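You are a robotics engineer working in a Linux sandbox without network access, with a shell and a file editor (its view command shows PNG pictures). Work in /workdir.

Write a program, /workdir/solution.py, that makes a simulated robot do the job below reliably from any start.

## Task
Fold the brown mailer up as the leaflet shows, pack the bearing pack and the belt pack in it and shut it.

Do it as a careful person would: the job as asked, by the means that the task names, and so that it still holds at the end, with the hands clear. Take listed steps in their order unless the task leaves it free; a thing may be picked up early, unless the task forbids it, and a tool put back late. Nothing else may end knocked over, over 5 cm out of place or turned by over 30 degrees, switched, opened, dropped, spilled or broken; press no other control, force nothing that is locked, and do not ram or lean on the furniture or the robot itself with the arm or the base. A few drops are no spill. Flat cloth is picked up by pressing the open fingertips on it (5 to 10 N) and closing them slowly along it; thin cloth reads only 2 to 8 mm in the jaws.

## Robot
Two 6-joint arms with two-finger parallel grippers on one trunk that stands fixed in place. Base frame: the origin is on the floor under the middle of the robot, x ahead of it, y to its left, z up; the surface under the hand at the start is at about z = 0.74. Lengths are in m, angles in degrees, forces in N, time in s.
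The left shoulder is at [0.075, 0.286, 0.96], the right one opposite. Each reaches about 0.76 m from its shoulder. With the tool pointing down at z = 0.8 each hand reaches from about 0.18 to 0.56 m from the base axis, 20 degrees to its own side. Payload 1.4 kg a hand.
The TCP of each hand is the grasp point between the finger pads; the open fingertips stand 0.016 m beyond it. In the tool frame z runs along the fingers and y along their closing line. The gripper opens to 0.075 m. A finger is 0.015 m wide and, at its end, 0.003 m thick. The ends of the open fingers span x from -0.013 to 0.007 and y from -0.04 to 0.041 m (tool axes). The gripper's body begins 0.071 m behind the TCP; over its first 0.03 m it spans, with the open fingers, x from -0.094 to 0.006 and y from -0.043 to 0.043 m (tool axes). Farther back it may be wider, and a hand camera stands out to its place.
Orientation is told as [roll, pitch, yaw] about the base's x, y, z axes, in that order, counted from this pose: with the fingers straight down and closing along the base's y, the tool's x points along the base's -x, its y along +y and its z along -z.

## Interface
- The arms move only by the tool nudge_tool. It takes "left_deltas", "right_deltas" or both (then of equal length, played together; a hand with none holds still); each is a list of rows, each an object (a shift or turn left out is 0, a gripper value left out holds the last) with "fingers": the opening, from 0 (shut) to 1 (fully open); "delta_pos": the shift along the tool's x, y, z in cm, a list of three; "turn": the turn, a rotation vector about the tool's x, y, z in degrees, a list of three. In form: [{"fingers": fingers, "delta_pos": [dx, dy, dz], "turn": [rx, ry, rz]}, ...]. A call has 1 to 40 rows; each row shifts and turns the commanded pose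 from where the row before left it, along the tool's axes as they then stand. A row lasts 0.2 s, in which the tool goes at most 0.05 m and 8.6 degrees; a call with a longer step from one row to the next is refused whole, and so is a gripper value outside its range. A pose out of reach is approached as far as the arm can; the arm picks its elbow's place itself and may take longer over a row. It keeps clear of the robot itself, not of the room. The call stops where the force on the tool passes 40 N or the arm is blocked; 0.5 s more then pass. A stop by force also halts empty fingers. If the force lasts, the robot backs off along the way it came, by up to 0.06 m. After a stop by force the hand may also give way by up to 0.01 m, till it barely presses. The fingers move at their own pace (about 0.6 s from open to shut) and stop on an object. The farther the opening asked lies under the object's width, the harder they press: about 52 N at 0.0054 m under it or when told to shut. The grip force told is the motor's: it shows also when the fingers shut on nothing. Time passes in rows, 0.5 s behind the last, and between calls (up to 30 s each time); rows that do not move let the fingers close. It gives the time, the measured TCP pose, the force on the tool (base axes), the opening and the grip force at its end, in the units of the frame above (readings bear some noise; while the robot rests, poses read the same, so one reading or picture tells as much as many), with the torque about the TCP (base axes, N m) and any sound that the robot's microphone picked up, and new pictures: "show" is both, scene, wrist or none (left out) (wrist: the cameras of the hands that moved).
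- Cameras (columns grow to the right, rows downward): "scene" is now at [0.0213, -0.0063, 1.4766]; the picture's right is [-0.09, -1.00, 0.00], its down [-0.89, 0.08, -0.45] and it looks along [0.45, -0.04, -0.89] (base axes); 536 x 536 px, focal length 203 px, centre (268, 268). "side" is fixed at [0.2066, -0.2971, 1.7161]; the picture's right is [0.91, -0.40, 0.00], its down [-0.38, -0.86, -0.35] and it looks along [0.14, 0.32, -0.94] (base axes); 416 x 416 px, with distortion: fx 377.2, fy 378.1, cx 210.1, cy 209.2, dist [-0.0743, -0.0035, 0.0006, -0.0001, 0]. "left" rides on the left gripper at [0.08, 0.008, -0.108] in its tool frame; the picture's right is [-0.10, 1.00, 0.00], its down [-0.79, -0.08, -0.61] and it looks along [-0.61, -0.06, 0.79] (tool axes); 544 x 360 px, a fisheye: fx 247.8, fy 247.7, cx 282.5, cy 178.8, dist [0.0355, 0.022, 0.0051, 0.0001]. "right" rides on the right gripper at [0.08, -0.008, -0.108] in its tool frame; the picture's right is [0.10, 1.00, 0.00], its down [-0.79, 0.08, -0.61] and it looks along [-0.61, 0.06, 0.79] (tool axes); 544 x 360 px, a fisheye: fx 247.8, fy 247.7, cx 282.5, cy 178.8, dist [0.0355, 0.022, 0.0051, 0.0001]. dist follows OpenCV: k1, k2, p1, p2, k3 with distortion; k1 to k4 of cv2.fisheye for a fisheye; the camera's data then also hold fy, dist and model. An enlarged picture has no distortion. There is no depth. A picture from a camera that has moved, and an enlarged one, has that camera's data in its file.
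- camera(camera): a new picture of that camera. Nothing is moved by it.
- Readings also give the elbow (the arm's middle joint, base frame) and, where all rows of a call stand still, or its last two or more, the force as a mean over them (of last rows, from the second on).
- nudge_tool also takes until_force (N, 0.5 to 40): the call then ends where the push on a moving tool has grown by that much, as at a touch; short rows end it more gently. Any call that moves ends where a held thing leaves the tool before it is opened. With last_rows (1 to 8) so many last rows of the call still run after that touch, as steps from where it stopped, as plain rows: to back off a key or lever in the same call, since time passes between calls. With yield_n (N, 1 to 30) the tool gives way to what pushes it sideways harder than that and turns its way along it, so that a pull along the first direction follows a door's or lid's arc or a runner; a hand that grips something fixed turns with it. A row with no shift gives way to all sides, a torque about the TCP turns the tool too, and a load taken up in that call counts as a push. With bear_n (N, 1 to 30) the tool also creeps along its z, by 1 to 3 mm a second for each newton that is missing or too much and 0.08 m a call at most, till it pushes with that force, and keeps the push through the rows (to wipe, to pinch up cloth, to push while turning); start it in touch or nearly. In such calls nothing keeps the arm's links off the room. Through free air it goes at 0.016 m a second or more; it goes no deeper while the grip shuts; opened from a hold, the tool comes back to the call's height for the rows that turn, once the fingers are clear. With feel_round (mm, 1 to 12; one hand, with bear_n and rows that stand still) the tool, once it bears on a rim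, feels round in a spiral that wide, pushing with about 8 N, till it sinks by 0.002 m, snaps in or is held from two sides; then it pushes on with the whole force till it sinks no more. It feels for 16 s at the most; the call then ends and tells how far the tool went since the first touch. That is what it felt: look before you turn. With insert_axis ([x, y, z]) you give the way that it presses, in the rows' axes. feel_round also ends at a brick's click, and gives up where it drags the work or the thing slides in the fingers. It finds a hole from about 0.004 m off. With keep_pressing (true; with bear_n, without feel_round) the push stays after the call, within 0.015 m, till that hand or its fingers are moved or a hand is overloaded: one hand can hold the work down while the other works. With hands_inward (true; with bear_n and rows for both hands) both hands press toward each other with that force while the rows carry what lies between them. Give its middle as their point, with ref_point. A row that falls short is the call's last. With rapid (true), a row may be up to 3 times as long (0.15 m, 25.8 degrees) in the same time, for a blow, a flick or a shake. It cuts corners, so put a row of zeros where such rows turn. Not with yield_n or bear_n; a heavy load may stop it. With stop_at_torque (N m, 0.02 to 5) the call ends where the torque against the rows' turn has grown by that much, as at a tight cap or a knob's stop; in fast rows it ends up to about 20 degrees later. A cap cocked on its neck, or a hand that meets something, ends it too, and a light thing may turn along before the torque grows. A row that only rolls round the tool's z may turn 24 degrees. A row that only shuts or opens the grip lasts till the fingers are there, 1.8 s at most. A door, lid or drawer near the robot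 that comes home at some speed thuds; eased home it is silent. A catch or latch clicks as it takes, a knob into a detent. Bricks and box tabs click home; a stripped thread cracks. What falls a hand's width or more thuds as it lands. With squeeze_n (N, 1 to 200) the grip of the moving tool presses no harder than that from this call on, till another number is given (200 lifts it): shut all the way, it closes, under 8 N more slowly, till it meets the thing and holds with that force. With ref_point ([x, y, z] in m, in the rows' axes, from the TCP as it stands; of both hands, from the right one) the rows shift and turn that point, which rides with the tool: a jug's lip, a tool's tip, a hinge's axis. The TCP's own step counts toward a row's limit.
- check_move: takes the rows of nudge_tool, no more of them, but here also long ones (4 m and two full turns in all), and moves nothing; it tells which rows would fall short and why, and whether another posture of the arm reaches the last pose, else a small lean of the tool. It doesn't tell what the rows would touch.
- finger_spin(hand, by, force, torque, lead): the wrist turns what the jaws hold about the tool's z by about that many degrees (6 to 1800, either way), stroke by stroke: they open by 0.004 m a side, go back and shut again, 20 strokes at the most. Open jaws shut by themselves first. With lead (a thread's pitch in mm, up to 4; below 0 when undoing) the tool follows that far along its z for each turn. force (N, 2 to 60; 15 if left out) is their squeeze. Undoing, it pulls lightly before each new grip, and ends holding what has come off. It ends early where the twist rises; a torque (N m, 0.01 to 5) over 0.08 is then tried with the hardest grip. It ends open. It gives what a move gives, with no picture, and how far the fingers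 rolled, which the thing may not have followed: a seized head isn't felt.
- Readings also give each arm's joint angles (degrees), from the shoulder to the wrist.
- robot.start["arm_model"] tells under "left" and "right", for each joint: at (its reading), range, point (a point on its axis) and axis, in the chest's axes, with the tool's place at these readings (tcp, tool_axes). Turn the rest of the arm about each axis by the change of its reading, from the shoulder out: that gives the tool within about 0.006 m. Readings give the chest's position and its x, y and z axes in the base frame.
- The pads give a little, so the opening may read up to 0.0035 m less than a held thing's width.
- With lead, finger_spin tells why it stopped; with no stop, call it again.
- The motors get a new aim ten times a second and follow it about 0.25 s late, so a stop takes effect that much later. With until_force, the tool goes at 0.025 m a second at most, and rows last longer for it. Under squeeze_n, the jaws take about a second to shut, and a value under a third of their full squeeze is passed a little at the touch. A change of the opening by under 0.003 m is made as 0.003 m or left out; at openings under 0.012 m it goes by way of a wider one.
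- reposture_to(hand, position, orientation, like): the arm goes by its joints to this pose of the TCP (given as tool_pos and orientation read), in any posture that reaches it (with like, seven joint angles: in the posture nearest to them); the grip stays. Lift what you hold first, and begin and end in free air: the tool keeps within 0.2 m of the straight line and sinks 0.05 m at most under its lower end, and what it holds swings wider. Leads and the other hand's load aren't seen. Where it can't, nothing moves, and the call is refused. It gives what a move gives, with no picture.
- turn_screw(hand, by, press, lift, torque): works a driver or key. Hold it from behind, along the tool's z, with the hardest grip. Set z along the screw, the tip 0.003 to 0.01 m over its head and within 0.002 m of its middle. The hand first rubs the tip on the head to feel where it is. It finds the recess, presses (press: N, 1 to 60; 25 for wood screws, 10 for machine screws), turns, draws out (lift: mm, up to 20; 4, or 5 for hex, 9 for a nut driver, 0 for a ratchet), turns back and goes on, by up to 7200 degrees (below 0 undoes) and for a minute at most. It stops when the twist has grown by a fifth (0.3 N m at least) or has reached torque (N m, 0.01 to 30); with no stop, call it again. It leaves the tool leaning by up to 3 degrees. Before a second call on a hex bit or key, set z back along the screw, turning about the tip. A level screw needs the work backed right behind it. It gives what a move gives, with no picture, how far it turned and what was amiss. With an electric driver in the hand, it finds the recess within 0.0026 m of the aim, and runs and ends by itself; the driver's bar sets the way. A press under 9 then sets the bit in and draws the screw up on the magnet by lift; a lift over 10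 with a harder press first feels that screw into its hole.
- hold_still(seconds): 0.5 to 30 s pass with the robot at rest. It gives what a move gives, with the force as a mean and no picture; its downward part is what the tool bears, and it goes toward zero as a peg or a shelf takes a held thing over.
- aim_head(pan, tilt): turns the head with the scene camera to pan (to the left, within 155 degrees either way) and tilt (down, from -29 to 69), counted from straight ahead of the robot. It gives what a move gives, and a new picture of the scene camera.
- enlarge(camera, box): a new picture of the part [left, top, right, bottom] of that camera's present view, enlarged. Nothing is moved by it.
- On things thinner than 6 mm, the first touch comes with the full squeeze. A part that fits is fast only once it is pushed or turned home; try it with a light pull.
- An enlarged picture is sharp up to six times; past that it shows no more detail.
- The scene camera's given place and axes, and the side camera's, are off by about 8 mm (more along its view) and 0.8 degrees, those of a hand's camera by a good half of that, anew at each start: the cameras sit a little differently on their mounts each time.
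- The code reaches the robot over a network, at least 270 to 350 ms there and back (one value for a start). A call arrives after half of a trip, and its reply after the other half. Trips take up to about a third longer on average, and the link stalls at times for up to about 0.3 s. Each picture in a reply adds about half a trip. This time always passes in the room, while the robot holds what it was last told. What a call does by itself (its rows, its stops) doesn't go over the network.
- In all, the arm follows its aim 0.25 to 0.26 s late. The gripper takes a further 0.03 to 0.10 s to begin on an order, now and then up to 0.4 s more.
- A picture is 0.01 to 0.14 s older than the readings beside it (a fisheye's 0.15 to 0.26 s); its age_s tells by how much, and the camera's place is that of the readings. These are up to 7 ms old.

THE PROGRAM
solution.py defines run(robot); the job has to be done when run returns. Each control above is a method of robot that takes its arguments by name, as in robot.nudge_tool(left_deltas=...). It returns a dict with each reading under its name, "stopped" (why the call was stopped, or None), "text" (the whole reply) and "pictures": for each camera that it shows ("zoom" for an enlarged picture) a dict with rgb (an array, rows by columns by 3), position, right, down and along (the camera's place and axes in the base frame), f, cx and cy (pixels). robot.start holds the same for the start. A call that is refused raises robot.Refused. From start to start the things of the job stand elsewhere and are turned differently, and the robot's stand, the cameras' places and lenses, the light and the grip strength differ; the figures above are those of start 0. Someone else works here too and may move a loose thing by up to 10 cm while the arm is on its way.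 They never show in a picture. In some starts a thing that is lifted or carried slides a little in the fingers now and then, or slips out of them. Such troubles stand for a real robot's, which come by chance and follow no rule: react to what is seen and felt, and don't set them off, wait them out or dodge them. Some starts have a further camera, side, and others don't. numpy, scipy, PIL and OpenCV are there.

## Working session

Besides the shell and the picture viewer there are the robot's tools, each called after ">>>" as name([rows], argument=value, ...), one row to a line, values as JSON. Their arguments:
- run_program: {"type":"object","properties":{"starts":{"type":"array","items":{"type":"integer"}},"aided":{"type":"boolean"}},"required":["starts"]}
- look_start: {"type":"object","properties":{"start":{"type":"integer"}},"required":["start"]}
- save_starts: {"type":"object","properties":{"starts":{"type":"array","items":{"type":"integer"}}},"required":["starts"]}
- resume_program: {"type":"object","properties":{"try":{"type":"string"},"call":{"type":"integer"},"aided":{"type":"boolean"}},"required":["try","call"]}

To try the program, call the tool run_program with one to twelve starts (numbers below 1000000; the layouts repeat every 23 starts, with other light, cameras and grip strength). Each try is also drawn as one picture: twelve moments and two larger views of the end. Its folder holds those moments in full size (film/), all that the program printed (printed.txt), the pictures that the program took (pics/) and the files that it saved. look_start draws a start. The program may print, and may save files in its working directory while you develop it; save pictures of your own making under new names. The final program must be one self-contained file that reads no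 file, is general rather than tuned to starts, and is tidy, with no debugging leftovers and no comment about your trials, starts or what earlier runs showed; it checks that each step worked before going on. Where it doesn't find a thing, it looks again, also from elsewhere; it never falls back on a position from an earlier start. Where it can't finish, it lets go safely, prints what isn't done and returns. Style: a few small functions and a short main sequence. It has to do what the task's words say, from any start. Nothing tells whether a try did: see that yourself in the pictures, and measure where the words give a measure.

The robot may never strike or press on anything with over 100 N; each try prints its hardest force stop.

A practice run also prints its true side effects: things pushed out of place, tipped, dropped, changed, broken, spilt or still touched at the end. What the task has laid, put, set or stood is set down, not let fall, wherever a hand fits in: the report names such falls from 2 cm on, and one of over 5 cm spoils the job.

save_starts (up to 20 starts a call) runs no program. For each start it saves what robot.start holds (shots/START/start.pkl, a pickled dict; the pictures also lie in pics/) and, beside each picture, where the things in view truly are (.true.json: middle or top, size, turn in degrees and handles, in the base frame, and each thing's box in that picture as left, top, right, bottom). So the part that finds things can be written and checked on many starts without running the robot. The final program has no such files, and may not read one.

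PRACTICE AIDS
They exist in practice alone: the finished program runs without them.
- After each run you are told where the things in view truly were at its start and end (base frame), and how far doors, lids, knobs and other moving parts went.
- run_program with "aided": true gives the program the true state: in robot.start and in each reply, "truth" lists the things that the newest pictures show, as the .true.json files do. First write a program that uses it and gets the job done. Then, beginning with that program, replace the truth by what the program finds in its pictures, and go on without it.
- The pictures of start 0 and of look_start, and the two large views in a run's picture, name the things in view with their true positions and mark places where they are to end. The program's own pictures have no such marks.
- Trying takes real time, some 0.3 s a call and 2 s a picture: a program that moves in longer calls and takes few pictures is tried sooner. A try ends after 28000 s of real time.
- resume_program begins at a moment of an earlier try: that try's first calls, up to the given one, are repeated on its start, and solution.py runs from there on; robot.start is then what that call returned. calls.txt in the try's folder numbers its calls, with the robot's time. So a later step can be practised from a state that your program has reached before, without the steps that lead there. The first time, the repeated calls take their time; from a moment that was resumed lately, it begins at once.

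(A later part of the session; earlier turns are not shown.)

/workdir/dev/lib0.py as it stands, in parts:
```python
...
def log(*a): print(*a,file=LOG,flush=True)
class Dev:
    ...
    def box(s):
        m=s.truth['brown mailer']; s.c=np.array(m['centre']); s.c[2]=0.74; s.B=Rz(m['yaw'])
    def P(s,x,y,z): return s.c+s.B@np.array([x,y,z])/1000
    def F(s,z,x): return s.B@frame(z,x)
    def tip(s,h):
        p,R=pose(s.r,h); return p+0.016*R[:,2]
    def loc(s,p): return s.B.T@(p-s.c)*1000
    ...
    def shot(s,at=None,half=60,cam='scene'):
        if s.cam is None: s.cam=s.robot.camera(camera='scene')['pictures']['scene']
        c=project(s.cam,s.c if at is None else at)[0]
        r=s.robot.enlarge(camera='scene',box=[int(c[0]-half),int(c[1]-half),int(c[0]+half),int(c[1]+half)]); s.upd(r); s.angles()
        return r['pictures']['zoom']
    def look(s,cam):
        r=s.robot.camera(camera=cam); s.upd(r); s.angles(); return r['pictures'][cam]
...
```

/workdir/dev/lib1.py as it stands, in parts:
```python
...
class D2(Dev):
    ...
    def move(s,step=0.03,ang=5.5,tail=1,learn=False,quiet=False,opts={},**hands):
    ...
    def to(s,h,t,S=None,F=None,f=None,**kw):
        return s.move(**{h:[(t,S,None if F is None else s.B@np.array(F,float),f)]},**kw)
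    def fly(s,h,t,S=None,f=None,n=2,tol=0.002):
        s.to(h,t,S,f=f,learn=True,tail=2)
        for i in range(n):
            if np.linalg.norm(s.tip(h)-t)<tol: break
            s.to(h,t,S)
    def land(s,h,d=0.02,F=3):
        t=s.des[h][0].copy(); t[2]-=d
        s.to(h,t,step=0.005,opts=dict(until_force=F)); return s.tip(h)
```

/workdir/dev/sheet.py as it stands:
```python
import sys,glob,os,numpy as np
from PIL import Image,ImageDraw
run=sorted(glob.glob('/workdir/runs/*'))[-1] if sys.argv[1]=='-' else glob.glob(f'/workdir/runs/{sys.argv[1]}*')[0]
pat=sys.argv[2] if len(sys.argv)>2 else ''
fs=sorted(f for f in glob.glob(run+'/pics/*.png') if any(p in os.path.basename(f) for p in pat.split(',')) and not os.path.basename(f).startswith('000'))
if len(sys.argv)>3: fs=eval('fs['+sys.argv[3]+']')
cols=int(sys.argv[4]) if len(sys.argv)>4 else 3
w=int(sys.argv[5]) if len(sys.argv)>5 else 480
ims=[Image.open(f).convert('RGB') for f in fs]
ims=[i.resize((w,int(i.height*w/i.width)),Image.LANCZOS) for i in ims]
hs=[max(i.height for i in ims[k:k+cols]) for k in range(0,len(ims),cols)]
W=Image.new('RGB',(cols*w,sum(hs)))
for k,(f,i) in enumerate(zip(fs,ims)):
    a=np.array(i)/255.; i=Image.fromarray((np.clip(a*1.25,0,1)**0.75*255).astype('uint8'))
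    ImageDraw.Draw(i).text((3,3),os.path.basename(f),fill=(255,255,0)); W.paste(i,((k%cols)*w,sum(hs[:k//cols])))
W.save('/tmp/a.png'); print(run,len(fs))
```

View /tmp/a.png

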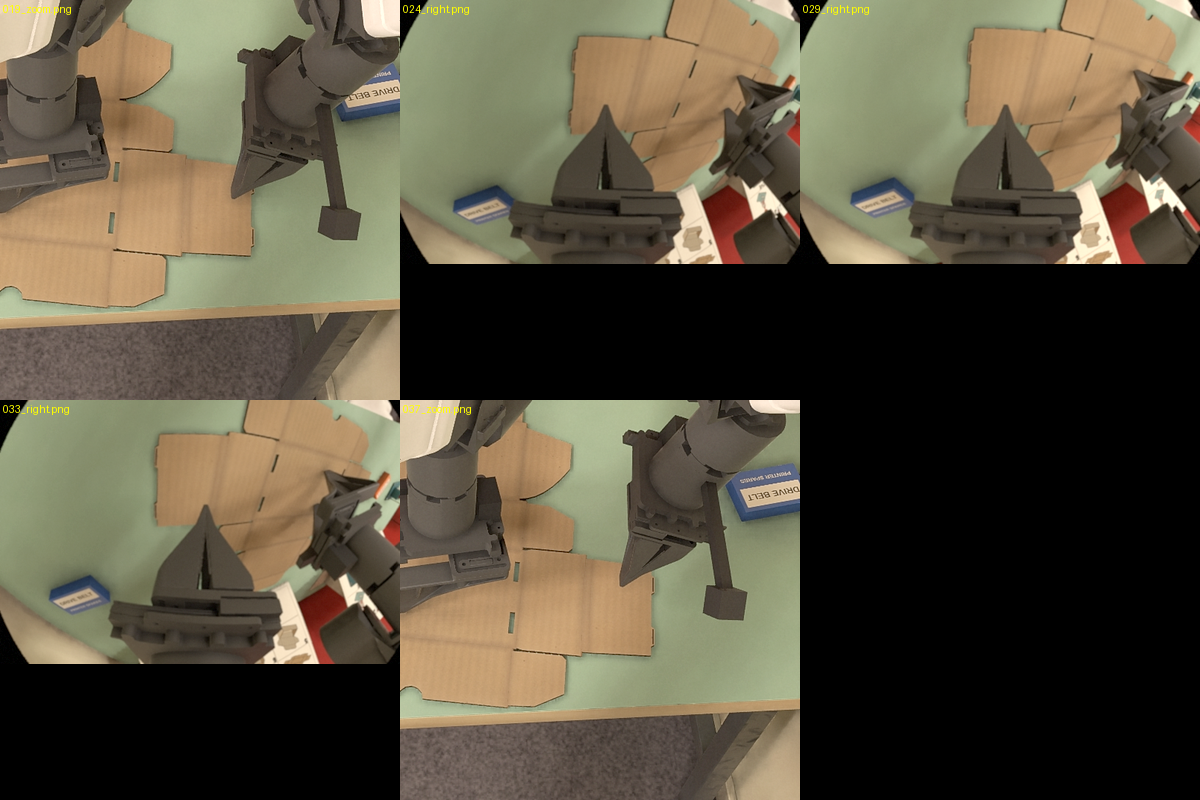

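```bash
cd /workdir; python3 - <<'EOF'
s=open('dev/lib1.py').read()
i=s.index('    def land(')
s=s[:i]+'''    def land(s,h,z=-10):
        t=s.des[h][0].copy(); t[2]=0.74+z/1000
        s.to(h,t,step=0.01); t[2]=s.tip(h)[2]; return t
'''
open('dev/lib1.py','w').write(s)
EOF
cat > dev/e3.py <<'EOF'
def run(robot):
    d=D2(robot); d.box()
    L=d.F([0,0,-1],[-1,-0.3,0])
    d.fly('left',d.P(-20,0,60),L,f=0.8,n=0)
    d.fly('left',d.P(-20,0,20),n=0)
    t=d.land('left')
    d.to('left',t,F=[0,0,-15])
    R=d.F([-0.3,0,-1],[0,-1,0])
    d.fly('right',d.P(235,0,80),R,f=0,n=0)
    d.fly('right',d.P(222,0,15),n=0)
    t=d.land('right'); z=d.loc(t)[2]
    d.to('right',d.P(222,0,z),F=[0,0,-2])
    d.to('right',d.P(208,0,z),F=[-3,0,-2],step=0.005)
    d.to('right',d.P(206,0,z),F=[-6,0,-2],step=0.005)
    d.shot(d.P(150,0,0),50)
    for a in (5,10,15,20,30,40,50):
        a=np.radians(a)
        d.to('right',d.P(150+56*np.cos(a),0,z+56*np.sin(a)),F=[-6*np.cos(a),0,-6*np.sin(a)],step=0.005)
        d.look('right')
    d.shot(d.P(150,0,0),50)
EOF
cat dev/lib0.py dev/kin.py dev/lib1.py dev/e3.py > solution.py
```

```text
(no output)
```

>>> run_program(starts=[21], aided=true)

```text
start 21: the program ran to its end; ended at 35 s after 26 calls; force stops 0; side effects: spares box is still touched; picture: runs/009_start21/film.png
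truly, at the start (base frame, m): brown mailer middle [0.459, 0.015, 0.741], turned -99.0 degrees; bearing pack middle [0.484, 0.314, 0.748], turned -34.0 degrees; brown mailer inside top [0.463, 0.014, 0.743], turned -99.0 degrees; belt pack middle [0.551, -0.329, 0.748], turned 99.0 degrees; brown mailer left front ear middle [0.398, 0.134, 0.741], turned to -0.0 degrees (shut 90.0, open 0.0); brown mailer front wall middle [0.379, 0.028, 0.741], turned to 0.0 degrees (shut 90.0, open 0.0); brown mailer right front ear middle [0.363, -0.079, 0.741], turned to -0.0 degrees (shut 90.0, open 0.0); brown mailer left outer wall middle [0.478, 0.131, 0.741], turned to -0.0 degrees (shut 90.0, open 0.0); brown mailer left wall top middle [0.484, 0.163, 0.741], turned to 0.0 degrees (shut 90.0, open 0.0); brown mailer left inner wall middle [0.489, 0.194, 0.741], turned to 0.0 degrees (shut 90.0, open 0.0); brown mailer right wall top middle [0.435, -0.133, 0.741], turned to 0.0 degrees (shut 90.0, open 0.0); brown mailer right inner wall middle [0.43, -0.165, 0.741], turned to 0.0 degrees (shut 90.0, open 0.0); brown mailer right outer wall middle [0.44, -0.101, 0.741], turned to -0.0 degrees (shut 90.0, open 0.0); brown mailer left back ear middle [0.556, 0.108, 0.741], turned to 0.0 degrees (shut 90.0, open 0.0); brown mailer right back ear middle [0.521, -0.105, 0.741], turned to 0.0 degrees (shut 90.0, open 0.0); brown mailer back wall middle [0.54, 0.002, 0.741], turned to -0.0 degrees (shut 90.0, open 0.0)
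truly, at the end (base frame, m): brown mailer middle [0.459, 0.016, 0.741], turned -100.0 degrees; bearing pack middle [0.484, 0.314, 0.748], turned -34.0 degrees; brown mailer inside top [0.463, 0.016, 0.743], turned -100.0 degrees; belt pack middle [0.551, -0.329, 0.748], turned 99.0 degrees; brown mailer right inner wall middle [0.429, -0.163, 0.742], turned to 0.6 degrees (shut 90.0, open 0.0); brown mailer right wall top middle [0.434, -0.132, 0.742], turned to 0.5 degrees (shut 90.0, open 0.0); brown mailer right outer wall middle [0.439, -0.1, 0.742], turned to 0.1 degrees (shut 90.0, open 0.0); brown mailer front wall middle [0.379, 0.03, 0.742], turned to 0.0 degrees (shut 90.0, open 0.0); brown mailer left outer wall middle [0.479, 0.132, 0.741], turned to 0.0 degrees (shut 90.0, open 0.0); brown mailer back wall middle [0.54, 0.002, 0.741], turned to 0.0 degrees (shut 90.0, open 0.0); brown mailer left front ear middle [0.399, 0.136, 0.742], turned to 0.0 degrees (shut 90.0, open 0.0); brown mailer left back ear middle [0.556, 0.109, 0.741], turned to 0.0 degrees (shut 90.0, open 0.0); brown mailer right front ear middle [0.362, -0.077, 0.742], turned to 0.0 degrees (shut 90.0, open 0.0); brown mailer right back ear middle [0.52, -0.104, 0.742], turned to 0.0 degrees (shut 90.0, open 0.0); brown mailer left wall top middle [0.485, 0.164, 0.742], turned to -0.0 degrees (shut 90.0, open 0.0); brown mailer left inner wall middle [0.49, 0.195, 0.742], turned to -0.0 degrees (shut 90.0, open 0.0)
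truly, parts that move: brown mailer left front ear turns from 90 (shut) to 0 (open) degrees: -0 at the start, -0 to -0 on the way, 0 at the end; brown mailer front wall turns from 90 (shut) to 0 (open) degrees: 0 at the start, 0 to 0 on the way, 0 at the end; brown mailer right front ear turns from 90 (shut) to 0 (open) degrees: -0 at the start, -0 to -0 on the way, 0 at the end; brown mailer left outer wall turns from 90 (shut) to 0 (open) degrees: -0 at the start, -0 to -0 on the way, 0 at the end; brown mailer left wall top turns from 90 (shut) to 0 (open) degrees: 0 at the start, 0 to 0 on the way, -0 at the end; brown mailer left inner wall turns from 90 (shut) to 0 (open) degrees: 0 at the start, 0 to 0 on the way, -0 at the end; brown mailer right wall top turns from 90 (shut) to 0 (open) degrees: 0 at the start, 0 to 4.4 on the way, 0.5 at the end; brown mailer right inner wall turns from 90 (shut) to 0 (open) degrees: 0 at the start, 0 to 4.2 on the way, 0.6 at the end
```

```bash
cd /workdir; cat $(ls -d runs/* | tail -1)/log.txt; python3 dev/sheet.py - zoom,right ::2 5 360
```

```text
4 l des [-20.   0.  60.] err [-3.6  1.3 -1.6] rot [-0.  -0.   0.5] F [ -8.  -12.4  -0.7] o 0.0601  
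6 l des [-20.   0.  20.] err [-0.5 -1.5 -1.1] rot [-0.4  0.3  0. ] F [-0.2  0.8  2.1] o 0.0601  
8 l des [-20.   0. -10.] err [-0.8 -1.6 14.3] rot [ 0.2  0.8 -0.2] F [1.2 1.7 8.1] o 0.0598  
10 l des [-20.    0.    4.3] err [-2.  -1.7 -2.1] rot [-0.4  0.6  0. ] F [-1.3 -3.8 14.9] o 0.0598  
13 r des [235.   0.  80.] err [ 1.4 -2.3 -3.8] rot [-0.5 -0.3 -0.1] F [ 0.5 -6.4  0.5] o 0.0  
15 r des [222.   0.  15.] err [ 3.5 -1.3  0.2] rot [-0.5 -0.1 -0.2] F [0.9 0.2 3. ] o 0.0  
16 r des [222.   0. -10.] err [ 0.7 -1.4  8.1] rot [-0.6 -0.1 -0.3] F [ 2.9 -0.4  7.9] o 0.0  
18 r des [222.    0.   -1.9] err [ 0.9 -1.3  0.6] rot [-0.1  0.  -0. ] F [-0.1  7.5  1.7] o 0.0  
19 r des [208.    0.   -1.9] err [0.1 1.6 0.5] rot [ 0.9 -0.6  0.4] F [ 6.  -6.8  5.5] o 0.0  
21 r des [206.    0.   -1.9] err [0.4 1.  0.8] rot [ 0.6 -0.4 -0. ] F [10.  -5.9  4.5] o 0.0  
   TRUTH [0. 0. 1.] -99.0 0 {}
22 r des [205.8   0.    2.9] err [ 0.3  1.5 -1.1] rot [ 0.4 -0.5 -0.1] F [ 7.8 -1.2 -2.7] o 0.0  
   TRUTH [0. 0. 1.] -99.0 0 {'right outer wall': 0.9}
24 r des [205.1  -0.    7.8] err [ 0.8  1.2 -5.5] rot [ 0.3 -0.5 -0.1] F [ 8.   0.7 -3.8] o 0.0  
   TRUTH [0. 0. 1.] -99.0 0 {'right outer wall': 0.9}
26 r des [204.1   0.   12.6] err [ 1.3  0.8 -6.6] rot [ 0.1 -0.5 -0.2] F [ 8.9  0.6 -4.5] o 0.0  
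   TRUTH [-1. -0.  1.] -100.0 0 {'right inner wall': 1.7, 'right wall top': 1.9, 'right outer wall': 1.1}
28 r des [202.6  -0.   17.2] err [ 1.8  0.5 -5.9] rot [ 0.2 -0.5 -0.1] F [ 6.3  3.2 -3.6] o 0.0  
   TRUTH [-1. -0.  1.] -100.0 0 {'right inner wall': 4.2, 'right wall top': 4.4, 'right outer wall': 1.2}
30 r des [198.5  -0.   26.1] err [-23.7  -7.   -4.6] rot [-0.8  3.7  1.4] F [ 0.6  0.8 -4.6] o 0.0  
   TRUTH [-1. -0.  1.] -100.0 0 {'right inner wall': 0.6}
32 r des [192.9   0.   34.1] err [-17.8  -6.5  -8.5] rot [-0.7  3.   0.7] F [ 0.8 -0.5 -4. ] o 0.0  
   TRUTH [-1. -0.  1.] -100.0 0 {'right inner wall': 0.6}
34 r des [186.   0.  41.] err [-14.4  -6.2 -11.1] rot [-0.9  1.8  0.8] F [ 1.4  0.6 -3.5] o 0.0  
   TRUTH [-1. -0.  1.] -100.0 0 {'right inner wall': 0.6}
   TRUTH [-1. -0.  1.] -100.0 0 {'right inner wall': 0.6}
/workdir/runs/009_start21 5
```

View /tmp/a.png

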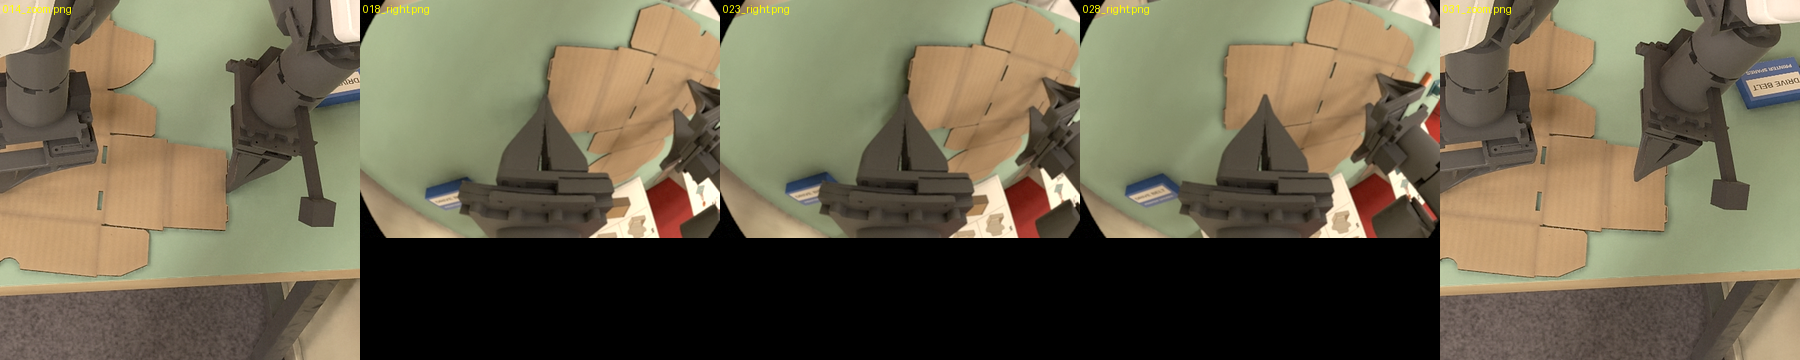

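```bash
cd /workdir; cat > dev/e3.py <<'EOF'
def run(robot):
    d=D2(robot); d.box()
    L=d.F([0,0,-1],[-1,-0.3,0])
    d.fly('left',d.P(0,0,60),L,f=0.8,n=0)
    t=d.land('left')
    d.to('left',t,F=[0,0,-20])
    R=d.F([-0.5,0,-1],[0,-1,0])
    d.fly('right',d.P(235,0,80),R,f=0,n=0)
    d.fly('right',d.P(222,0,15),n=0)
    t=d.land('right'); z=d.loc(t)[2]
    f=lambda *a: d.B@np.array(a,float)
    d.move(right=[(d.P(222,0,z),None,f(0,0,-2)),(d.P(208,0,z),None,f(-3,0,-2)),(d.P(206,0,z),None,f(-8,0,-2))],step=0.005)
    d.move(right=[(d.P(205,0,z+12),None,f(-8,0,1)),(d.P(198,0,z+24),None,f(-6,0,1)),(d.P(185,0,z+24),None,f(-2,0,0))],step=0.012)
    d.look('right')
    for x,zz in [(170,24),(150,35),(130,45),(110,45)]:
        d.to('right',d.P(x,0,z+zz),step=0.01)
        d.look('right')
    d.shot(d.P(100,0,0),60)
    d.to('right',d.P(220,0,40),step=0.02)
    d.look('right')
    robot.hold_still(seconds=10)
    d.look('right')
    d.shot(d.P(100,0,0),60)
EOF
cat dev/lib0.py dev/kin.py dev/lib1.py dev/e3.py > solution.py
```

```text
(no output)
```

>>> run_program(starts=[21], aided=true)

```text
start 21: the program ran to its end; ended at 45 s after 23 calls; force stops 0; side effects: spares box is still touched; picture: runs/010_start21/film.png
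truly, at the start (base frame, m): brown mailer middle [0.459, 0.015, 0.741], turned -99.0 degrees; bearing pack middle [0.484, 0.314, 0.748], turned -34.0 degrees; brown mailer inside top [0.463, 0.014, 0.743], turned -99.0 degrees; belt pack middle [0.551, -0.329, 0.748], turned 99.0 degrees; brown mailer left front ear middle [0.398, 0.134, 0.741], turned to -0.0 degrees (shut 90.0, open 0.0); brown mailer front wall middle [0.379, 0.028, 0.741], turned to 0.0 degrees (shut 90.0, open 0.0); brown mailer right front ear middle [0.363, -0.079, 0.741], turned to -0.0 degrees (shut 90.0, open 0.0); brown mailer left outer wall middle [0.478, 0.131, 0.741], turned to -0.0 degrees (shut 90.0, open 0.0); brown mailer left wall top middle [0.484, 0.163, 0.741], turned to 0.0 degrees (shut 90.0, open 0.0); brown mailer left inner wall middle [0.489, 0.194, 0.741], turned to 0.0 degrees (shut 90.0, open 0.0); brown mailer right wall top middle [0.435, -0.133, 0.741], turned to 0.0 degrees (shut 90.0, open 0.0); brown mailer right inner wall middle [0.43, -0.165, 0.741], turned to 0.0 degrees (shut 90.0, open 0.0); brown mailer right outer wall middle [0.44, -0.101, 0.741], turned to -0.0 degrees (shut 90.0, open 0.0); brown mailer left back ear middle [0.556, 0.108, 0.741], turned to 0.0 degrees (shut 90.0, open 0.0); brown mailer right back ear middle [0.521, -0.105, 0.741], turned to 0.0 degrees (shut 90.0, open 0.0); brown mailer back wall middle [0.54, 0.002, 0.741], turned to -0.0 degrees (shut 90.0, open 0.0)
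truly, at the end (base frame, m): brown mailer middle [0.459, 0.015, 0.741], turned -99.0 degrees; bearing pack middle [0.484, 0.314, 0.748], turned -34.0 degrees; brown mailer inside top [0.463, 0.014, 0.743], turned -99.0 degrees; belt pack middle [0.551, -0.329, 0.748], turned 99.0 degrees; brown mailer right inner wall middle [0.43, -0.164, 0.742], turned to -0.0 degrees (shut 90.0, open 0.0); brown mailer front wall middle [0.379, 0.028, 0.742], turned to -0.0 degrees (shut 90.0, open 0.0); brown mailer back wall middle [0.54, 0.002, 0.741], turned to 0.0 degrees (shut 90.0, open 0.0); brown mailer right wall top middle [0.435, -0.133, 0.742], turned to -0.0 degrees (shut 90.0, open 0.0); brown mailer left outer wall middle [0.478, 0.131, 0.741], turned to 0.0 degrees (shut 90.0, open 0.0); brown mailer right outer wall middle [0.44, -0.101, 0.742], turned to 0.0 degrees (shut 90.0, open 0.0); brown mailer left back ear middle [0.556, 0.109, 0.742], turned to 0.0 degrees (shut 90.0, open 0.0); brown mailer left front ear middle [0.398, 0.134, 0.742], turned to 0.0 degrees (shut 90.0, open 0.0); brown mailer left wall top middle [0.484, 0.163, 0.742], turned to -0.0 degrees (shut 90.0, open 0.0); brown mailer right back ear middle [0.521, -0.104, 0.742], turned to 0.0 degrees (shut 90.0, open 0.0); brown mailer right front ear middle [0.363, -0.079, 0.742], turned to -0.0 degrees (shut 90.0, open 0.0); brown mailer lid middle [0.619, -0.011, 0.742], turned to -0.0 degrees (shut 90.0, open 0.0)
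truly, parts that move: brown mailer left front ear turns from 90 (shut) to 0 (open) degrees: -0 at the start, -0 to -0 on the way, 0 at the end; brown mailer front wall turns from 90 (shut) to 0 (open) degrees: 0 at the start, 0 to 0 on the way, -0 at the end; brown mailer right front ear turns from 90 (shut) to 0 (open) degrees: -0 at the start, -0 to -0 on the way, -0 at the end; brown mailer left outer wall turns from 90 (shut) to 0 (open) degrees: -0 at the start, -0 to -0 on the way, 0 at the end; brown mailer left wall top turns from 90 (shut) to 0 (open) degrees: 0 at the start, 0 to 0 on the way, -0 at the end; brown mailer left inner wall turns from 90 (shut) to 0 (open) degrees: 0 at the start, 0 to 0 on the way, -0 at the end; brown mailer right wall top turns from 90 (shut) to 0 (open) degrees: 0 at the start, 0 to 0 on the way, -0 at the end; brown mailer right inner wall turns from 90 (shut) to 0 (open) degrees: 0 at the start, 0 to 0 on the way, -0 at the end
```

```bash
cd /workdir; cat $(ls -d runs/* | tail -1)/log.txt; python3 dev/sheet.py - zoom,right ::2 5 360
```

```text
4 l des [ 0.  0. 60.] err [-2.8  2.2 -2.2] rot [0.1 0.  0.3] F [-7.  -9.7 -0.6] o 0.0601  
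7 l des [  0.   0. -10.] err [-0.3 -0.1 14.4] rot [ 0.2  1.  -0.5] F [3.2 5.  7. ] o 0.0598  
9 l des [0.  0.  4.4] err [-1.6 -0.9 -3.8] rot [ 0.1  0.7 -0. ] F [ 1.6  0.8 21. ] o 0.0601  
12 r des [235.   0.  80.] err [ 1.  -0.6 -3.1] rot [-0.4 -0.6  0. ] F [ 0.1 -7.3  0.1] o 0.0  
14 r des [222.   0.  15.] err [ 0.7 -0.4 -0.8] rot [-0.1  0.  -0.3] F [0.8 0.8 2.6] o 0.0  
16 r des [222.   0. -10.] err [ 1.  -1.4  7.9] rot [-0.5  0.  -0.2] F [2.  0.7 6.9] o 0.0  
18 r des [206.    0.   -2.1] err [-0.2  1.   0.8] rot [ 0.4 -0.5  0.2] F [11.  -6.2  5.9] o 0.0  
20 r des [185.    0.   21.9] err [-10.7   4.4   3.5] rot [1.3 2.4 0.6] F [ 2.5 -7.2  0.6] o 0.0  
   TRUTH [0. 0. 1.] -99.0 0 {}
22 r des [170.   -0.   21.9] err [-0.7  2.5  0.9] rot [0.9 0.6 0.1] F [ 3.3 -7.1  2.7] o 0.0  
   TRUTH [0. 0. 1.] -99.0 0 {}
25 r des [150.    0.   32.9] err [ 2.9 -2.5 -2. ] rot [-0.5 -0.1  0.2] F [ 0.5 -0.  -4.7] o 0.0  
   TRUTH [0. 0. 1.] -99.0 0 {}
27 r des [130.    0.   42.9] err [ 2.4 -2.9 -3.1] rot [-0.6 -0.3  0.2] F [ 1.1 -0.3 -3.6] o 0.0  
   TRUTH [0. 0. 1.] -99.0 0 {}
29 r des [110.    0.   42.9] err [ 1.4 -0.6  0.6] rot [0.1 0.1 0.2] F [ 3.8 -7.   1.6] o 0.0  
   TRUTH [0. 0. 1.] -99.0 0 {}
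   TRUTH [0. 0. 1.] -99.0 0 {}
32 r des [220.   0.  40.] err [ 0.4 -1.6 -1.8] rot [-0.4 -0.2  0.1] F [-1.7  7.6 -3.4] o 0.0  
   TRUTH [0. 0. 1.] -99.0 0 {}
   TRUTH [0. 0. 1.] -99.0 0 {}
   TRUTH [0. 0. 1.] -99.0 0 {}
/workdir/runs/010_start21 5
```

View /tmp/a.png

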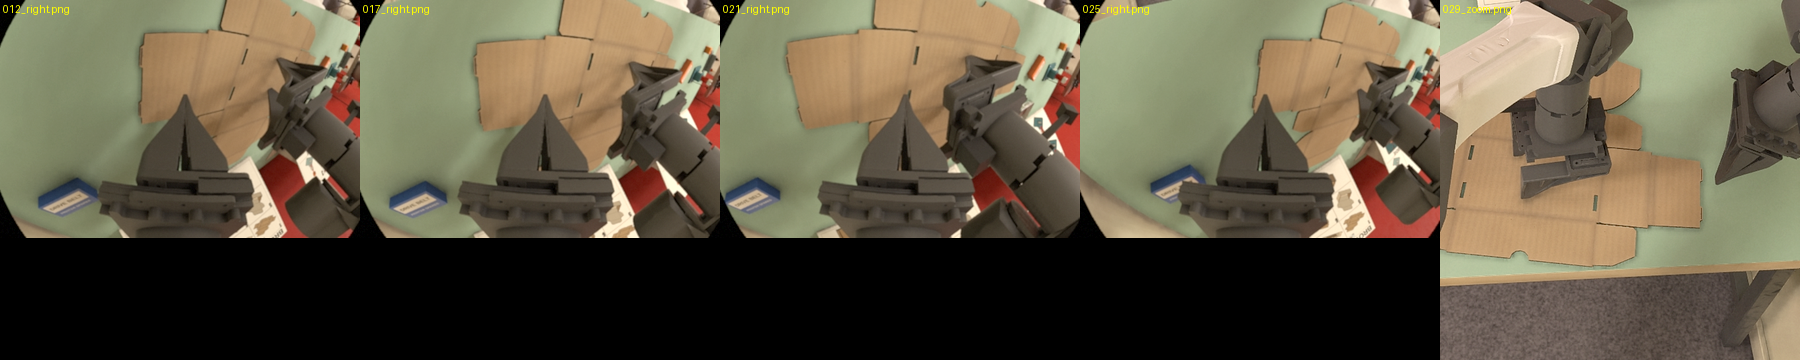

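```bash
cd /workdir; cat > dev/e3.py <<'EOF'
def run(robot):
    d=D2(robot); d.box()
    L=d.F([0,0,-1],[-1,-0.3,0])
    d.fly('left',d.P(0,0,60),L,f=0.8,n=0)
    t=d.land('left')
    d.to('left',t,F=[0,0,-20])
    f=lambda *a: d.B@np.array(a,float)
    for name,tilt,op,xd in [('closed',8,0,[0,-1,0]),('pad',5,0.6,[0,-1,0]),('pad',15,0.6,[0,-1,0]),('pad',30,0.6,[0,-1,0]),('closed',17,0,[0,-1,0])]:
        log('=====',name,tilt)
        R=d.F([-np.tan(np.radians(tilt)),0,-1],xd)
        o=np.zeros(3) if op==0 else R[:,1]*(0.075*op/2+0.002)
        if (d.B.T@o)[0]>0: o=-o
        P=lambda x,z: d.P(x,0,z)+o
        d.move(right=[(P(228,40),R,None,op),(P(222,15),)],quiet=True)
        d.move(right=[(P(222,-10),)],quiet=True,step=0.01); z=d.loc(d.tip('right')-o)[2]
        d.move(right=[(P(222,z),None,f(0,0,-2)),(P(208,z),None,f(-3,0,-2)),(P(206,z),None,f(-8,0,-2))],step=0.005)
        d.move(right=[(P(205,z+8),None,f(-8,0,1))],step=0.004); d.look('right')
        d.move(right=[(P(203,z+16),None,f(-8,0,1))],step=0.004); d.look('right')
        d.move(right=[(P(198,z+24),None,f(-7,0,1))],step=0.004); d.look('right')
        d.move(right=[(P(228,z+30),)],quiet=True); d.look('right')
EOF
cat dev/lib0.py dev/kin.py dev/lib1.py dev/e3.py > solution.py
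```

```text
(no output)
```

>>> run_program(starts=[21], aided=true)

```text
start 21: the program ran to its end; ended at 84 s after 58 calls; force stops 1, the hardest at 40 N; side effects: spares box is still touched; picture: runs/011_start21/film.png
truly, at the start (base frame, m): brown mailer middle [0.459, 0.015, 0.741], turned -99.0 degrees; bearing pack middle [0.484, 0.314, 0.748], turned -34.0 degrees; brown mailer inside top [0.463, 0.014, 0.743], turned -99.0 degrees; belt pack middle [0.551, -0.329, 0.748], turned 99.0 degrees; brown mailer left front ear middle [0.398, 0.134, 0.741], turned to -0.0 degrees (shut 90.0, open 0.0); brown mailer front wall middle [0.379, 0.028, 0.741], turned to 0.0 degrees (shut 90.0, open 0.0); brown mailer right front ear middle [0.363, -0.079, 0.741], turned to -0.0 degrees (shut 90.0, open 0.0); brown mailer left outer wall middle [0.478, 0.131, 0.741], turned to -0.0 degrees (shut 90.0, open 0.0); brown mailer left wall top middle [0.484, 0.163, 0.741], turned to 0.0 degrees (shut 90.0, open 0.0); brown mailer left inner wall middle [0.489, 0.194, 0.741], turned to 0.0 degrees (shut 90.0, open 0.0); brown mailer right wall top middle [0.435, -0.133, 0.741], turned to 0.0 degrees (shut 90.0, open 0.0); brown mailer right inner wall middle [0.43, -0.165, 0.741], turned to 0.0 degrees (shut 90.0, open 0.0); brown mailer right outer wall middle [0.44, -0.101, 0.741], turned to -0.0 degrees (shut 90.0, open 0.0); brown mailer left back ear middle [0.556, 0.108, 0.741], turned to 0.0 degrees (shut 90.0, open 0.0); brown mailer right back ear middle [0.521, -0.105, 0.741], turned to 0.0 degrees (shut 90.0, open 0.0); brown mailer back wall middle [0.54, 0.002, 0.741], turned to -0.0 degrees (shut 90.0, open 0.0)
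truly, at the end (base frame, m): brown mailer middle [0.46, 0.018, 0.741], turned -100.0 degrees; bearing pack middle [0.484, 0.314, 0.748], turned -34.0 degrees; brown mailer inside top [0.464, 0.017, 0.743], turned -100.0 degrees; belt pack middle [0.551, -0.329, 0.748], turned 99.0 degrees; brown mailer front wall middle [0.38, 0.031, 0.742], turned to 0.1 degrees (shut 90.0, open 0.0); brown mailer back wall middle [0.541, 0.004, 0.742], turned to 0.1 degrees (shut 90.0, open 0.0); brown mailer left outer wall middle [0.48, 0.134, 0.742], turned to 0.2 degrees (shut 90.0, open 0.0); brown mailer right inner wall middle [0.43, -0.161, 0.742], turned to -0.1 degrees (shut 90.0, open 0.0); brown mailer left front ear middle [0.399, 0.137, 0.742], turned to 0.0 degrees (shut 90.0, open 0.0); brown mailer left back ear middle [0.557, 0.111, 0.742], turned to 0.0 degrees (shut 90.0, open 0.0); brown mailer right outer wall middle [0.441, -0.098, 0.742], turned to 0.1 degrees (shut 90.0, open 0.0); brown mailer left wall top middle [0.485, 0.166, 0.742], turned to -0.0 degrees (shut 90.0, open 0.0); brown mailer right front ear middle [0.364, -0.075, 0.742], turned to 0.0 degrees (shut 90.0, open 0.0); brown mailer right wall top middle [0.436, -0.13, 0.742], turned to -0.1 degrees (shut 90.0, open 0.0); brown mailer right back ear middle [0.522, -0.102, 0.742], turned to 0.0 degrees (shut 90.0, open 0.0); brown mailer lid middle [0.62, -0.009, 0.742], turned to -0.1 degrees (shut 90.0, open 0.0)
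truly, parts that move: brown mailer left front ear turns from 90 (shut) to 0 (open) degrees: -0 at the start, -0 to -0 on the way, 0 at the end; brown mailer front wall turns from 90 (shut) to 0 (open) degrees: 0 at the start, 0 to 0.1 on the way, 0.1 at the end; brown mailer right front ear turns from 90 (shut) to 0 (open) degrees: -0 at the start, -0 to -0 on the way, 0 at the end; brown mailer left outer wall turns from 90 (shut) to 0 (open) degrees: -0 at the start, -0 to 0.2 on the way, 0.2 at the end; brown mailer left wall top turns from 90 (shut) to 0 (open) degrees: 0 at the start, 0 to 0 on the way, -0 at the end; brown mailer left inner wall turns from 90 (shut) to 0 (open) degrees: 0 at the start, 0 to 0 on the way, -0 at the end; brown mailer right wall top turns from 90 (shut) to 0 (open) degrees: 0 at the start, -0.1 to 13.3 on the way, -0.1 at the end; brown mailer right inner wall turns from 90 (shut) to 0 (open) degrees: 0 at the start, -0.1 to 13.7 on the way, -0.1 at the end
```

```bash
cd /workdir; cat $(ls -d runs/* | tail -1)/log.txt
```

```text
4 l des [ 0.  0. 60.] err [-2.8  2.2 -2.2] rot [0.1 0.  0.3] F [-7.  -9.7 -0.6] o 0.0601  
7 l des [  0.   0. -10.] err [-0.1 -0.9 14.5] rot [-0.   0.8 -0.4] F [2.7 4.2 6.9] o 0.0598  
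9 l des [0.  0.  4.5] err [-1.4 -1.6 -3.9] rot [ 0.1  0.9 -0.3] F [ 2.7  1.3 21. ] o 0.0598  
===== closed 8
16 r des [206.   0.  -2.] err [-0.2 -3.4  0.9] rot [-0.9  0.3  0.1] F [12.6 -6.6  3.6] o 0.0  
18 r des [205.   0.   6.] err [ 0.  -2.7  2.6] rot [-0.9 -0.1  0.1] F [ 9.3  1.4 -2.6] o 0.0  
   TRUTH [-0.  1.  1.] -99.0 0 {'right inner wall': 3.4, 'right wall top': 3.4, 'right outer wall': 0.8}
20 r des [203.   0.  14.] err [-0.4 -2.9  2.9] rot [-0.9 -0.1  0.1] F [11.2 -0.9  0.1] o 0.0  
   TRUTH [-1.  1.  1.] -99.0 0 {'right inner wall': 8.3, 'right wall top': 8.0}
23 r des [198.  -0.  22.] err [ 1.3 -2.9  4.6] rot [-0.9 -0.2  0.1] F [ 9.1 -0.7 -2.4] o 0.0  
   TRUTH [-1.  1.  1.] -99.0 0 {'right inner wall': 13.7, 'right wall top': 13.3}
   TRUTH [-1.  1.  1.] -99.0 0 {}
===== pad 5
31 r des [181.6   0.    0.8] err [-0.9 -1.1  1. ] rot [-0.2  0.5 -0.2] F [12.2 -8.4  4.6] o 0.0454  ['right hand out of reach, approached as far as the arm can: row 7 (row 7: the arm would meet the other arm; short by 0.006 m and 1.0 degrees)']
32 r des [180.6  -0.    8.8] err [ 0.1 -0.8 -6.7] rot [-0.1  0.3 -0.2] F [10.8 -3.5  2.4] o 0.0454  ['right hand out of reach, approached as far as the arm can: row 2 (row 2: the arm would meet the other arm; short by 0.026 m and 3.0 degrees)']
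   TRUTH [-1.  1.  1.] -99.0 0 {}
34 r des [178.6  -0.   16.8] err [  2.   -0.9 -14.7] rot [-0.1  0.3 -0.2] F [11.  -3.8  1.9] o 0.0454  ['right hand out of reach, approached as far as the arm can: row 1 (row 1: the arm would meet the other arm; short by 0.003 m and 0.0 degrees)']
   TRUTH [-1.  1.  1.] -99.0 0 {}
36 r des [173.6  -0.   24.8] err [  7.   -0.9 -22.6] rot [-0.1  0.2 -0.2] F [12.  -6.1  0.2] o 0.0454  
   TRUTH [-1.  1.  1.] -99.0 0 {}
   TRUTH [-1.  1.  1.] -99.0 0 {}
===== pad 15
44 r des [182.3   0.    2.7] err [20.4 -1.8  0.2] rot [-2.7 -2.1 -1.7] F [14.7 -1.5 26.2] o 0.0454  
46 r des [181.3   0.   10.7] err [-1.6  0.8 -5. ] rot [-0.5  1.  -0.1] F [ 7.9 -1.   7.4] o 0.045  
   TRUTH [-3.  1.  1.] -100.0 0 {}
48 r des [179.3   0.   18.7] err [  0.4   1.  -12.8] rot [-0.4  0.9 -0.1] F [8.2 1.9 6.2] o 0.0454  
   TRUTH [-3.  1.  1.] -100.0 0 {}
51 r des [174.3  -0.   26.7] err [  5.3   0.9 -20.6] rot [-0.4  0.6 -0. ] F [10.5 -4.9  1.1] o 0.0454  
   TRUTH [-3.  1.  1.] -100.0 0 {}
   TRUTH [-3.  1.  1.] -100.0 0 {}
===== pad 30
59 r des [184.8   0.    8. ] err [29.1 -3.6  0.4] rot [-4.8 -1.3 -3.5] F [20.7 -5.9 27.7] o 0.045  
61 r des [191.2   1.8  11. ] err [0. 0. 0.] rot [-1.3  1.4 -1.3] F [-1.9 -0.9 -0.6] o 0.0446 stopped in row 4 (right hand): the force 
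   TRUTH [-3.  1.  1.] -100.0 0 {}
64 r des [181.8   0.   24. ] err [ 19.2   0.  -13.1] rot [-2.2 -0.7 -2.1] F [ 0.6 -2.9 -0.7] o 0.0446  
   TRUTH [-3.  1.  1.] -100.0 0 {}
66 r des [176.8  -0.   32. ] err [ 24.9  -0.9 -21. ] rot [-2.6 -1.9 -2.5] F [ 1.3  0.9 -2.5] o 0.0446  
   TRUTH [-3.  1.  1.] -100.0 0 {}
   TRUTH [-3.  1.  1.] -100.0 0 {}
===== closed 17
74 r des [206.    0.   -2.8] err [ 76.3 -14.    0.4] rot [ -5.4 -10.2  -4.6] F [14.5 -3.7 22. ] o 0.0  
76 r des [205.    0.    5.2] err [16.2 -1.8 -3. ] rot [-1.7 -0.8 -2.2] F [ 0.8 -6.2  1.7] o 0.0  
   TRUTH [-3.  1.  1.] -100.0 0 {}
78 r des [203.    0.   13.2] err [15.4 -0.1 -9.7] rot [-1.4 -0.3 -2.1] F [ 1.4 -5.5 -0.4] o 0.0  
   TRUTH [-3.  1.  1.] -100.0 0 {}
81 r des [198.   -0.   21.2] err [ 21.5  -1.7 -16.1] rot [-2.1 -1.4 -2.7] F [ 1.8 -4.4 -0.8] o 0.0  
   TRUTH [-3.  1.  1.] -100.0 0 {}
   TRUTH [-3.  1.  1.] -100.0 0 {}
```

```bash
cd /workdir
cat >> dev/lib1.py <<'EOF'
    def V(s,*a): return s.B@np.array(a,float)
    def hold(s,h,x,y,S,f=0.8,F=20):
        s.move(**{h:[(s.P(x,y,60),S,None,f),(s.P(x,y,15),)]},quiet=True,learn=True)
        t=s.land(h); s.to(h,t,F=[0,0,-F])
    def catch(s,h,x,y,dx,dy,S,N=8,gap=14):
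        """edge at (x,y); push direction (dx,dy)"""
        P=lambda k,z: s.P(x+dx*k,y+dy*k,z)
        s.move(**{h:[(P(-gap-5,50),S,None,0),(P(-gap,15),)]},quiet=True,learn=True)
        s.move(**{h:[(P(-gap,-10),)]},quiet=True,step=0.01); z=s.loc(s.tip(h))[2]
        s.move(**{h:[(P(-gap,z),None,s.V(0,0,-2)),(P(0,z),None,s.V(3*dx,3*dy,-2)),(P(2,z),None,s.V(N*dx,N*dy,-2))]},step=0.005)
        return z
EOF
cat > dev/e3.py <<'EOF'
def run(robot):
    d=D2(robot); d.box(); V=d.V; P=d.P
    d.hold('left',-40,0,d.F([0.5,0,-1],[0,-1,0]),f=0)
    R=d.F([-0.14,0,-1],[0,-1,0])
    z=d.catch('right',208,0,-1,0,R)
    d.move(right=[(P(205,0,z+8),None,V(-8,0,1)),(P(203,0,z+16),None,V(-8,0,1)),(P(198,0,z+24),None,V(-7,0,1)),(P(191,0,z+36),None,V(-5,0,-1))],step=0.004); d.look('right')
    R=d.F([-0.5,0,-1],[0,-1,0])
    for x,zz in [(178,36),(160,36),(140,40),(120,45),(100,45)]:
        d.to('right',P(x,0,zz),R,step=0.01); d.look('right')
        if x<170:
            d.shot(P(100,0,0),60)
            d.to('right',P(215,0,zz-10),step=0.02); d.look('right')
    robot.hold_still(seconds=20)
    d.look('right')
    d.shot(d.P(100,0,0),60)
EOF
cat dev/lib0.py dev/kin.py dev/lib1.py dev/e3.py > solution.py
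```

```text
(no output)
```

>>> run_program(starts=[21], aided=true)

```text
start 21: the program ran to its end; ended at 68 s after 33 calls; force stops 0; side effects: spares box is still touched; picture: runs/012_start21/film.png
truly, at the start (base frame, m): brown mailer middle [0.459, 0.015, 0.741], turned -99.0 degrees; bearing pack middle [0.484, 0.314, 0.748], turned -34.0 degrees; brown mailer inside top [0.463, 0.014, 0.743], turned -99.0 degrees; belt pack middle [0.551, -0.329, 0.748], turned 99.0 degrees; brown mailer left front ear middle [0.398, 0.134, 0.741], turned to -0.0 degrees (shut 90.0, open 0.0); brown mailer front wall middle [0.379, 0.028, 0.741], turned to 0.0 degrees (shut 90.0, open 0.0); brown mailer right front ear middle [0.363, -0.079, 0.741], turned to -0.0 degrees (shut 90.0, open 0.0); brown mailer left outer wall middle [0.478, 0.131, 0.741], turned to -0.0 degrees (shut 90.0, open 0.0); brown mailer left wall top middle [0.484, 0.163, 0.741], turned to 0.0 degrees (shut 90.0, open 0.0); brown mailer left inner wall middle [0.489, 0.194, 0.741], turned to 0.0 degrees (shut 90.0, open 0.0); brown mailer right wall top middle [0.435, -0.133, 0.741], turned to 0.0 degrees (shut 90.0, open 0.0); brown mailer right inner wall middle [0.43, -0.165, 0.741], turned to 0.0 degrees (shut 90.0, open 0.0); brown mailer right outer wall middle [0.44, -0.101, 0.741], turned to -0.0 degrees (shut 90.0, open 0.0); brown mailer left back ear middle [0.556, 0.108, 0.741], turned to 0.0 degrees (shut 90.0, open 0.0); brown mailer right back ear middle [0.521, -0.105, 0.741], turned to 0.0 degrees (shut 90.0, open 0.0); brown mailer back wall middle [0.54, 0.002, 0.741], turned to -0.0 degrees (shut 90.0, open 0.0)
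truly, at the end (base frame, m): brown mailer middle [0.459, 0.015, 0.741], turned -99.0 degrees; bearing pack middle [0.484, 0.314, 0.748], turned -34.0 degrees; brown mailer inside top [0.463, 0.015, 0.743], turned -99.0 degrees; belt pack middle [0.551, -0.329, 0.748], turned 99.0 degrees; brown mailer right inner wall middle [0.43, -0.164, 0.742], turned to 1.4 degrees (shut 90.0, open 0.0); brown mailer left outer wall middle [0.478, 0.131, 0.741], turned to 0.0 degrees (shut 90.0, open 0.0); brown mailer right wall top middle [0.435, -0.133, 0.742], turned to -1.6 degrees (shut 90.0, open 0.0); brown mailer front wall middle [0.379, 0.028, 0.742], turned to 0.0 degrees (shut 90.0, open 0.0); brown mailer back wall middle [0.54, 0.002, 0.741], turned to 0.0 degrees (shut 90.0, open 0.0); brown mailer left front ear middle [0.398, 0.135, 0.742], turned to 0.0 degrees (shut 90.0, open 0.0); brown mailer left back ear middle [0.556, 0.109, 0.742], turned to 0.0 degrees (shut 90.0, open 0.0); brown mailer left wall top middle [0.483, 0.163, 0.742], turned to -0.0 degrees (shut 90.0, open 0.0); brown mailer right outer wall middle [0.44, -0.101, 0.742], turned to 0.3 degrees (shut 90.0, open 0.0); brown mailer left inner wall middle [0.488, 0.195, 0.742], turned to -0.0 degrees (shut 90.0, open 0.0); brown mailer right front ear middle [0.363, -0.078, 0.742], turned to 0.0 degrees (shut 90.0, open 0.0); brown mailer right back ear middle [0.521, -0.104, 0.742], turned to 0.0 degrees (shut 90.0, open 0.0)
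truly, parts that move: brown mailer left front ear turns from 90 (shut) to 0 (open) degrees: -0 at the start, -0 to -0 on the way, 0 at the end; brown mailer front wall turns from 90 (shut) to 0 (open) degrees: 0 at the start, 0 to 0 on the way, 0 at the end; brown mailer right front ear turns from 90 (shut) to 0 (open) degrees: -0 at the start, -0 to -0 on the way, 0 at the end; brown mailer left outer wall turns from 90 (shut) to 0 (open) degrees: -0 at the start, -0 to -0 on the way, 0 at the end; brown mailer left wall top turns from 90 (shut) to 0 (open) degrees: 0 at the start, 0 to 0 on the way, -0 at the end; brown mailer left inner wall turns from 90 (shut) to 0 (open) degrees: 0 at the start, 0 to 0 on the way, -0 at the end; brown mailer right wall top turns from 90 (shut) to 0 (open) degrees: 0 at the start, -1.7 to 14.9 on the way, -1.6 at the end; brown mailer right inner wall turns from 90 (shut) to 0 (open) degrees: 0 at the start, 0 to 16.6 on the way, 1.4 at the end
```

```bash
cd /workdir; cat $(ls -d runs/* | tail -1)/log.txt; python3 dev/sheet.py - zoom : 5 360
```

```text
5 l des [-40.   0. -10.] err [ 2.5 -0.5 12.7] rot [-0.1 -0.9  0.1] F [-0.4 -0.1  6.2] o 0.0  
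7 l des [-40.    0.    2.7] err [-0.2 -2.5 -5.4] rot [-0.2 -0.2 -0.2] F [ 1.2  5.4 21.2] o 0.0  
14 r des [206.   0.  -2.] err [-0.1 -2.5  1. ] rot [-0.8  0.4 -0. ] F [12.6 -6.6  3.2] o 0.0  
18 r des [191.   0.  34.] err [ 7.  -1.7 -3. ] rot [-0.6 -0.9 -0.3] F [ 7.9  0.  -2.2] o 0.0  
   TRUTH [0. 0. 1.] -99.0 0 {'right inner wall': 16.6, 'right wall top': 14.9}
20 r des [178.  -0.  36.] err [ 1.5 -2.  -5.7] rot [-0.3 -0.8 -0.2] F [-3.2  6.2 -2.8] o 0.0  
   TRUTH [0. 0. 1.] -99.0 0 {'right inner wall': 1.4, 'right wall top': -1.6}
22 r des [160.  -0.  36.] err [ 1.1  0.2 -1.6] rot [ 0.2  0.1 -0.2] F [ 2.7 -6.8  2. ] o 0.0  
   TRUTH [0. 0. 1.] -99.0 0 {'right inner wall': 1.4, 'right wall top': -1.6}
   TRUTH [0. 0. 1.] -99.0 0 {'right inner wall': 1.4, 'right wall top': -1.6}
25 r des [215.  -0.  26.] err [ 3.1 -2.2 -2.1] rot [-0.6 -0.5 -0.2] F [-1.3  6.6 -3.8] o 0.0  
   TRUTH [0. 0. 1.] -99.0 0 {'right inner wall': 1.4, 'right wall top': -1.6}
28 r des [140.  -0.  40.] err [ 2.  -1.6  0.3] rot [ 0.   0.2 -0.2] F [ 3.  -7.8  2.1] o 0.0  
   TRUTH [0. 0. 1.] -99.0 0 {'right wall top': -1.6, 'right inner wall': 1.4}
   TRUTH [0. 0. 1.] -99.0 0 {'right wall top': -1.6, 'right inner wall': 1.4}
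31 r des [215.  -0.  30.] err [ 2.  -3.4 -4.5] rot [-1.  -0.7 -0.1] F [-1.2  8.2 -2.5] o 0.0  
   TRUTH [0. 0. 1.] -99.0 0 {'right inner wall': 1.4, 'right wall top': -1.6}
35 r des [120.  -0.  45.] err [ 2.7  0.1 -1.1] rot [ 0.1  0.2 -0.2] F [ 3.2 -8.1  0.8] o 0.0  
   TRUTH [0. 0. 1.] -99.0 0 {'right wall top': -1.6, 'right inner wall': 1.4}
   TRUTH [0. 0. 1.] -99.0 0 {'right wall top': -1.6, 'right inner wall': 1.4}
38 r des [215.  -0.  35.] err [ 3.2 -4.3 -6.3] rot [-1.  -0.6 -0.1] F [-1.8  7.2 -2.6] o 0.0  
   TRUTH [0. 0. 1.] -99.0 0 {'right inner wall': 1.4, 'right wall top': -1.6}
42 r des [100.  -0.  45.] err [ 1.6 -0.1  0.8] rot [0.1 0.1 0.2] F [ 3.1 -6.5  1. ] o 0.0  
   TRUTH [0. 0. 1.] -99.0 0 {'right wall top': -1.6, 'right inner wall': 1.4}
   TRUTH [0. 0. 1.] -99.0 0 {'right wall top': -1.6, 'right inner wall': 1.4}
46 r des [215.  -0.  35.] err [ 2.8 -4.5 -3. ] rot [-1.  -0.5 -0.2] F [-1.5  6.7 -3.8] o 0.0  
   TRUTH [0. 0. 1.] -99.0 0 {'right inner wall': 1.4, 'right wall top': -1.6}
   TRUTH [0. 0. 1.] -99.0 0 {'right inner wall': 1.4, 'right wall top': -1.6}
   TRUTH [0. 0. 1.] -99.0 0 {'right inner wall': 1.4, 'right wall top': -1.6}
/workdir/runs/012_start21 5
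```

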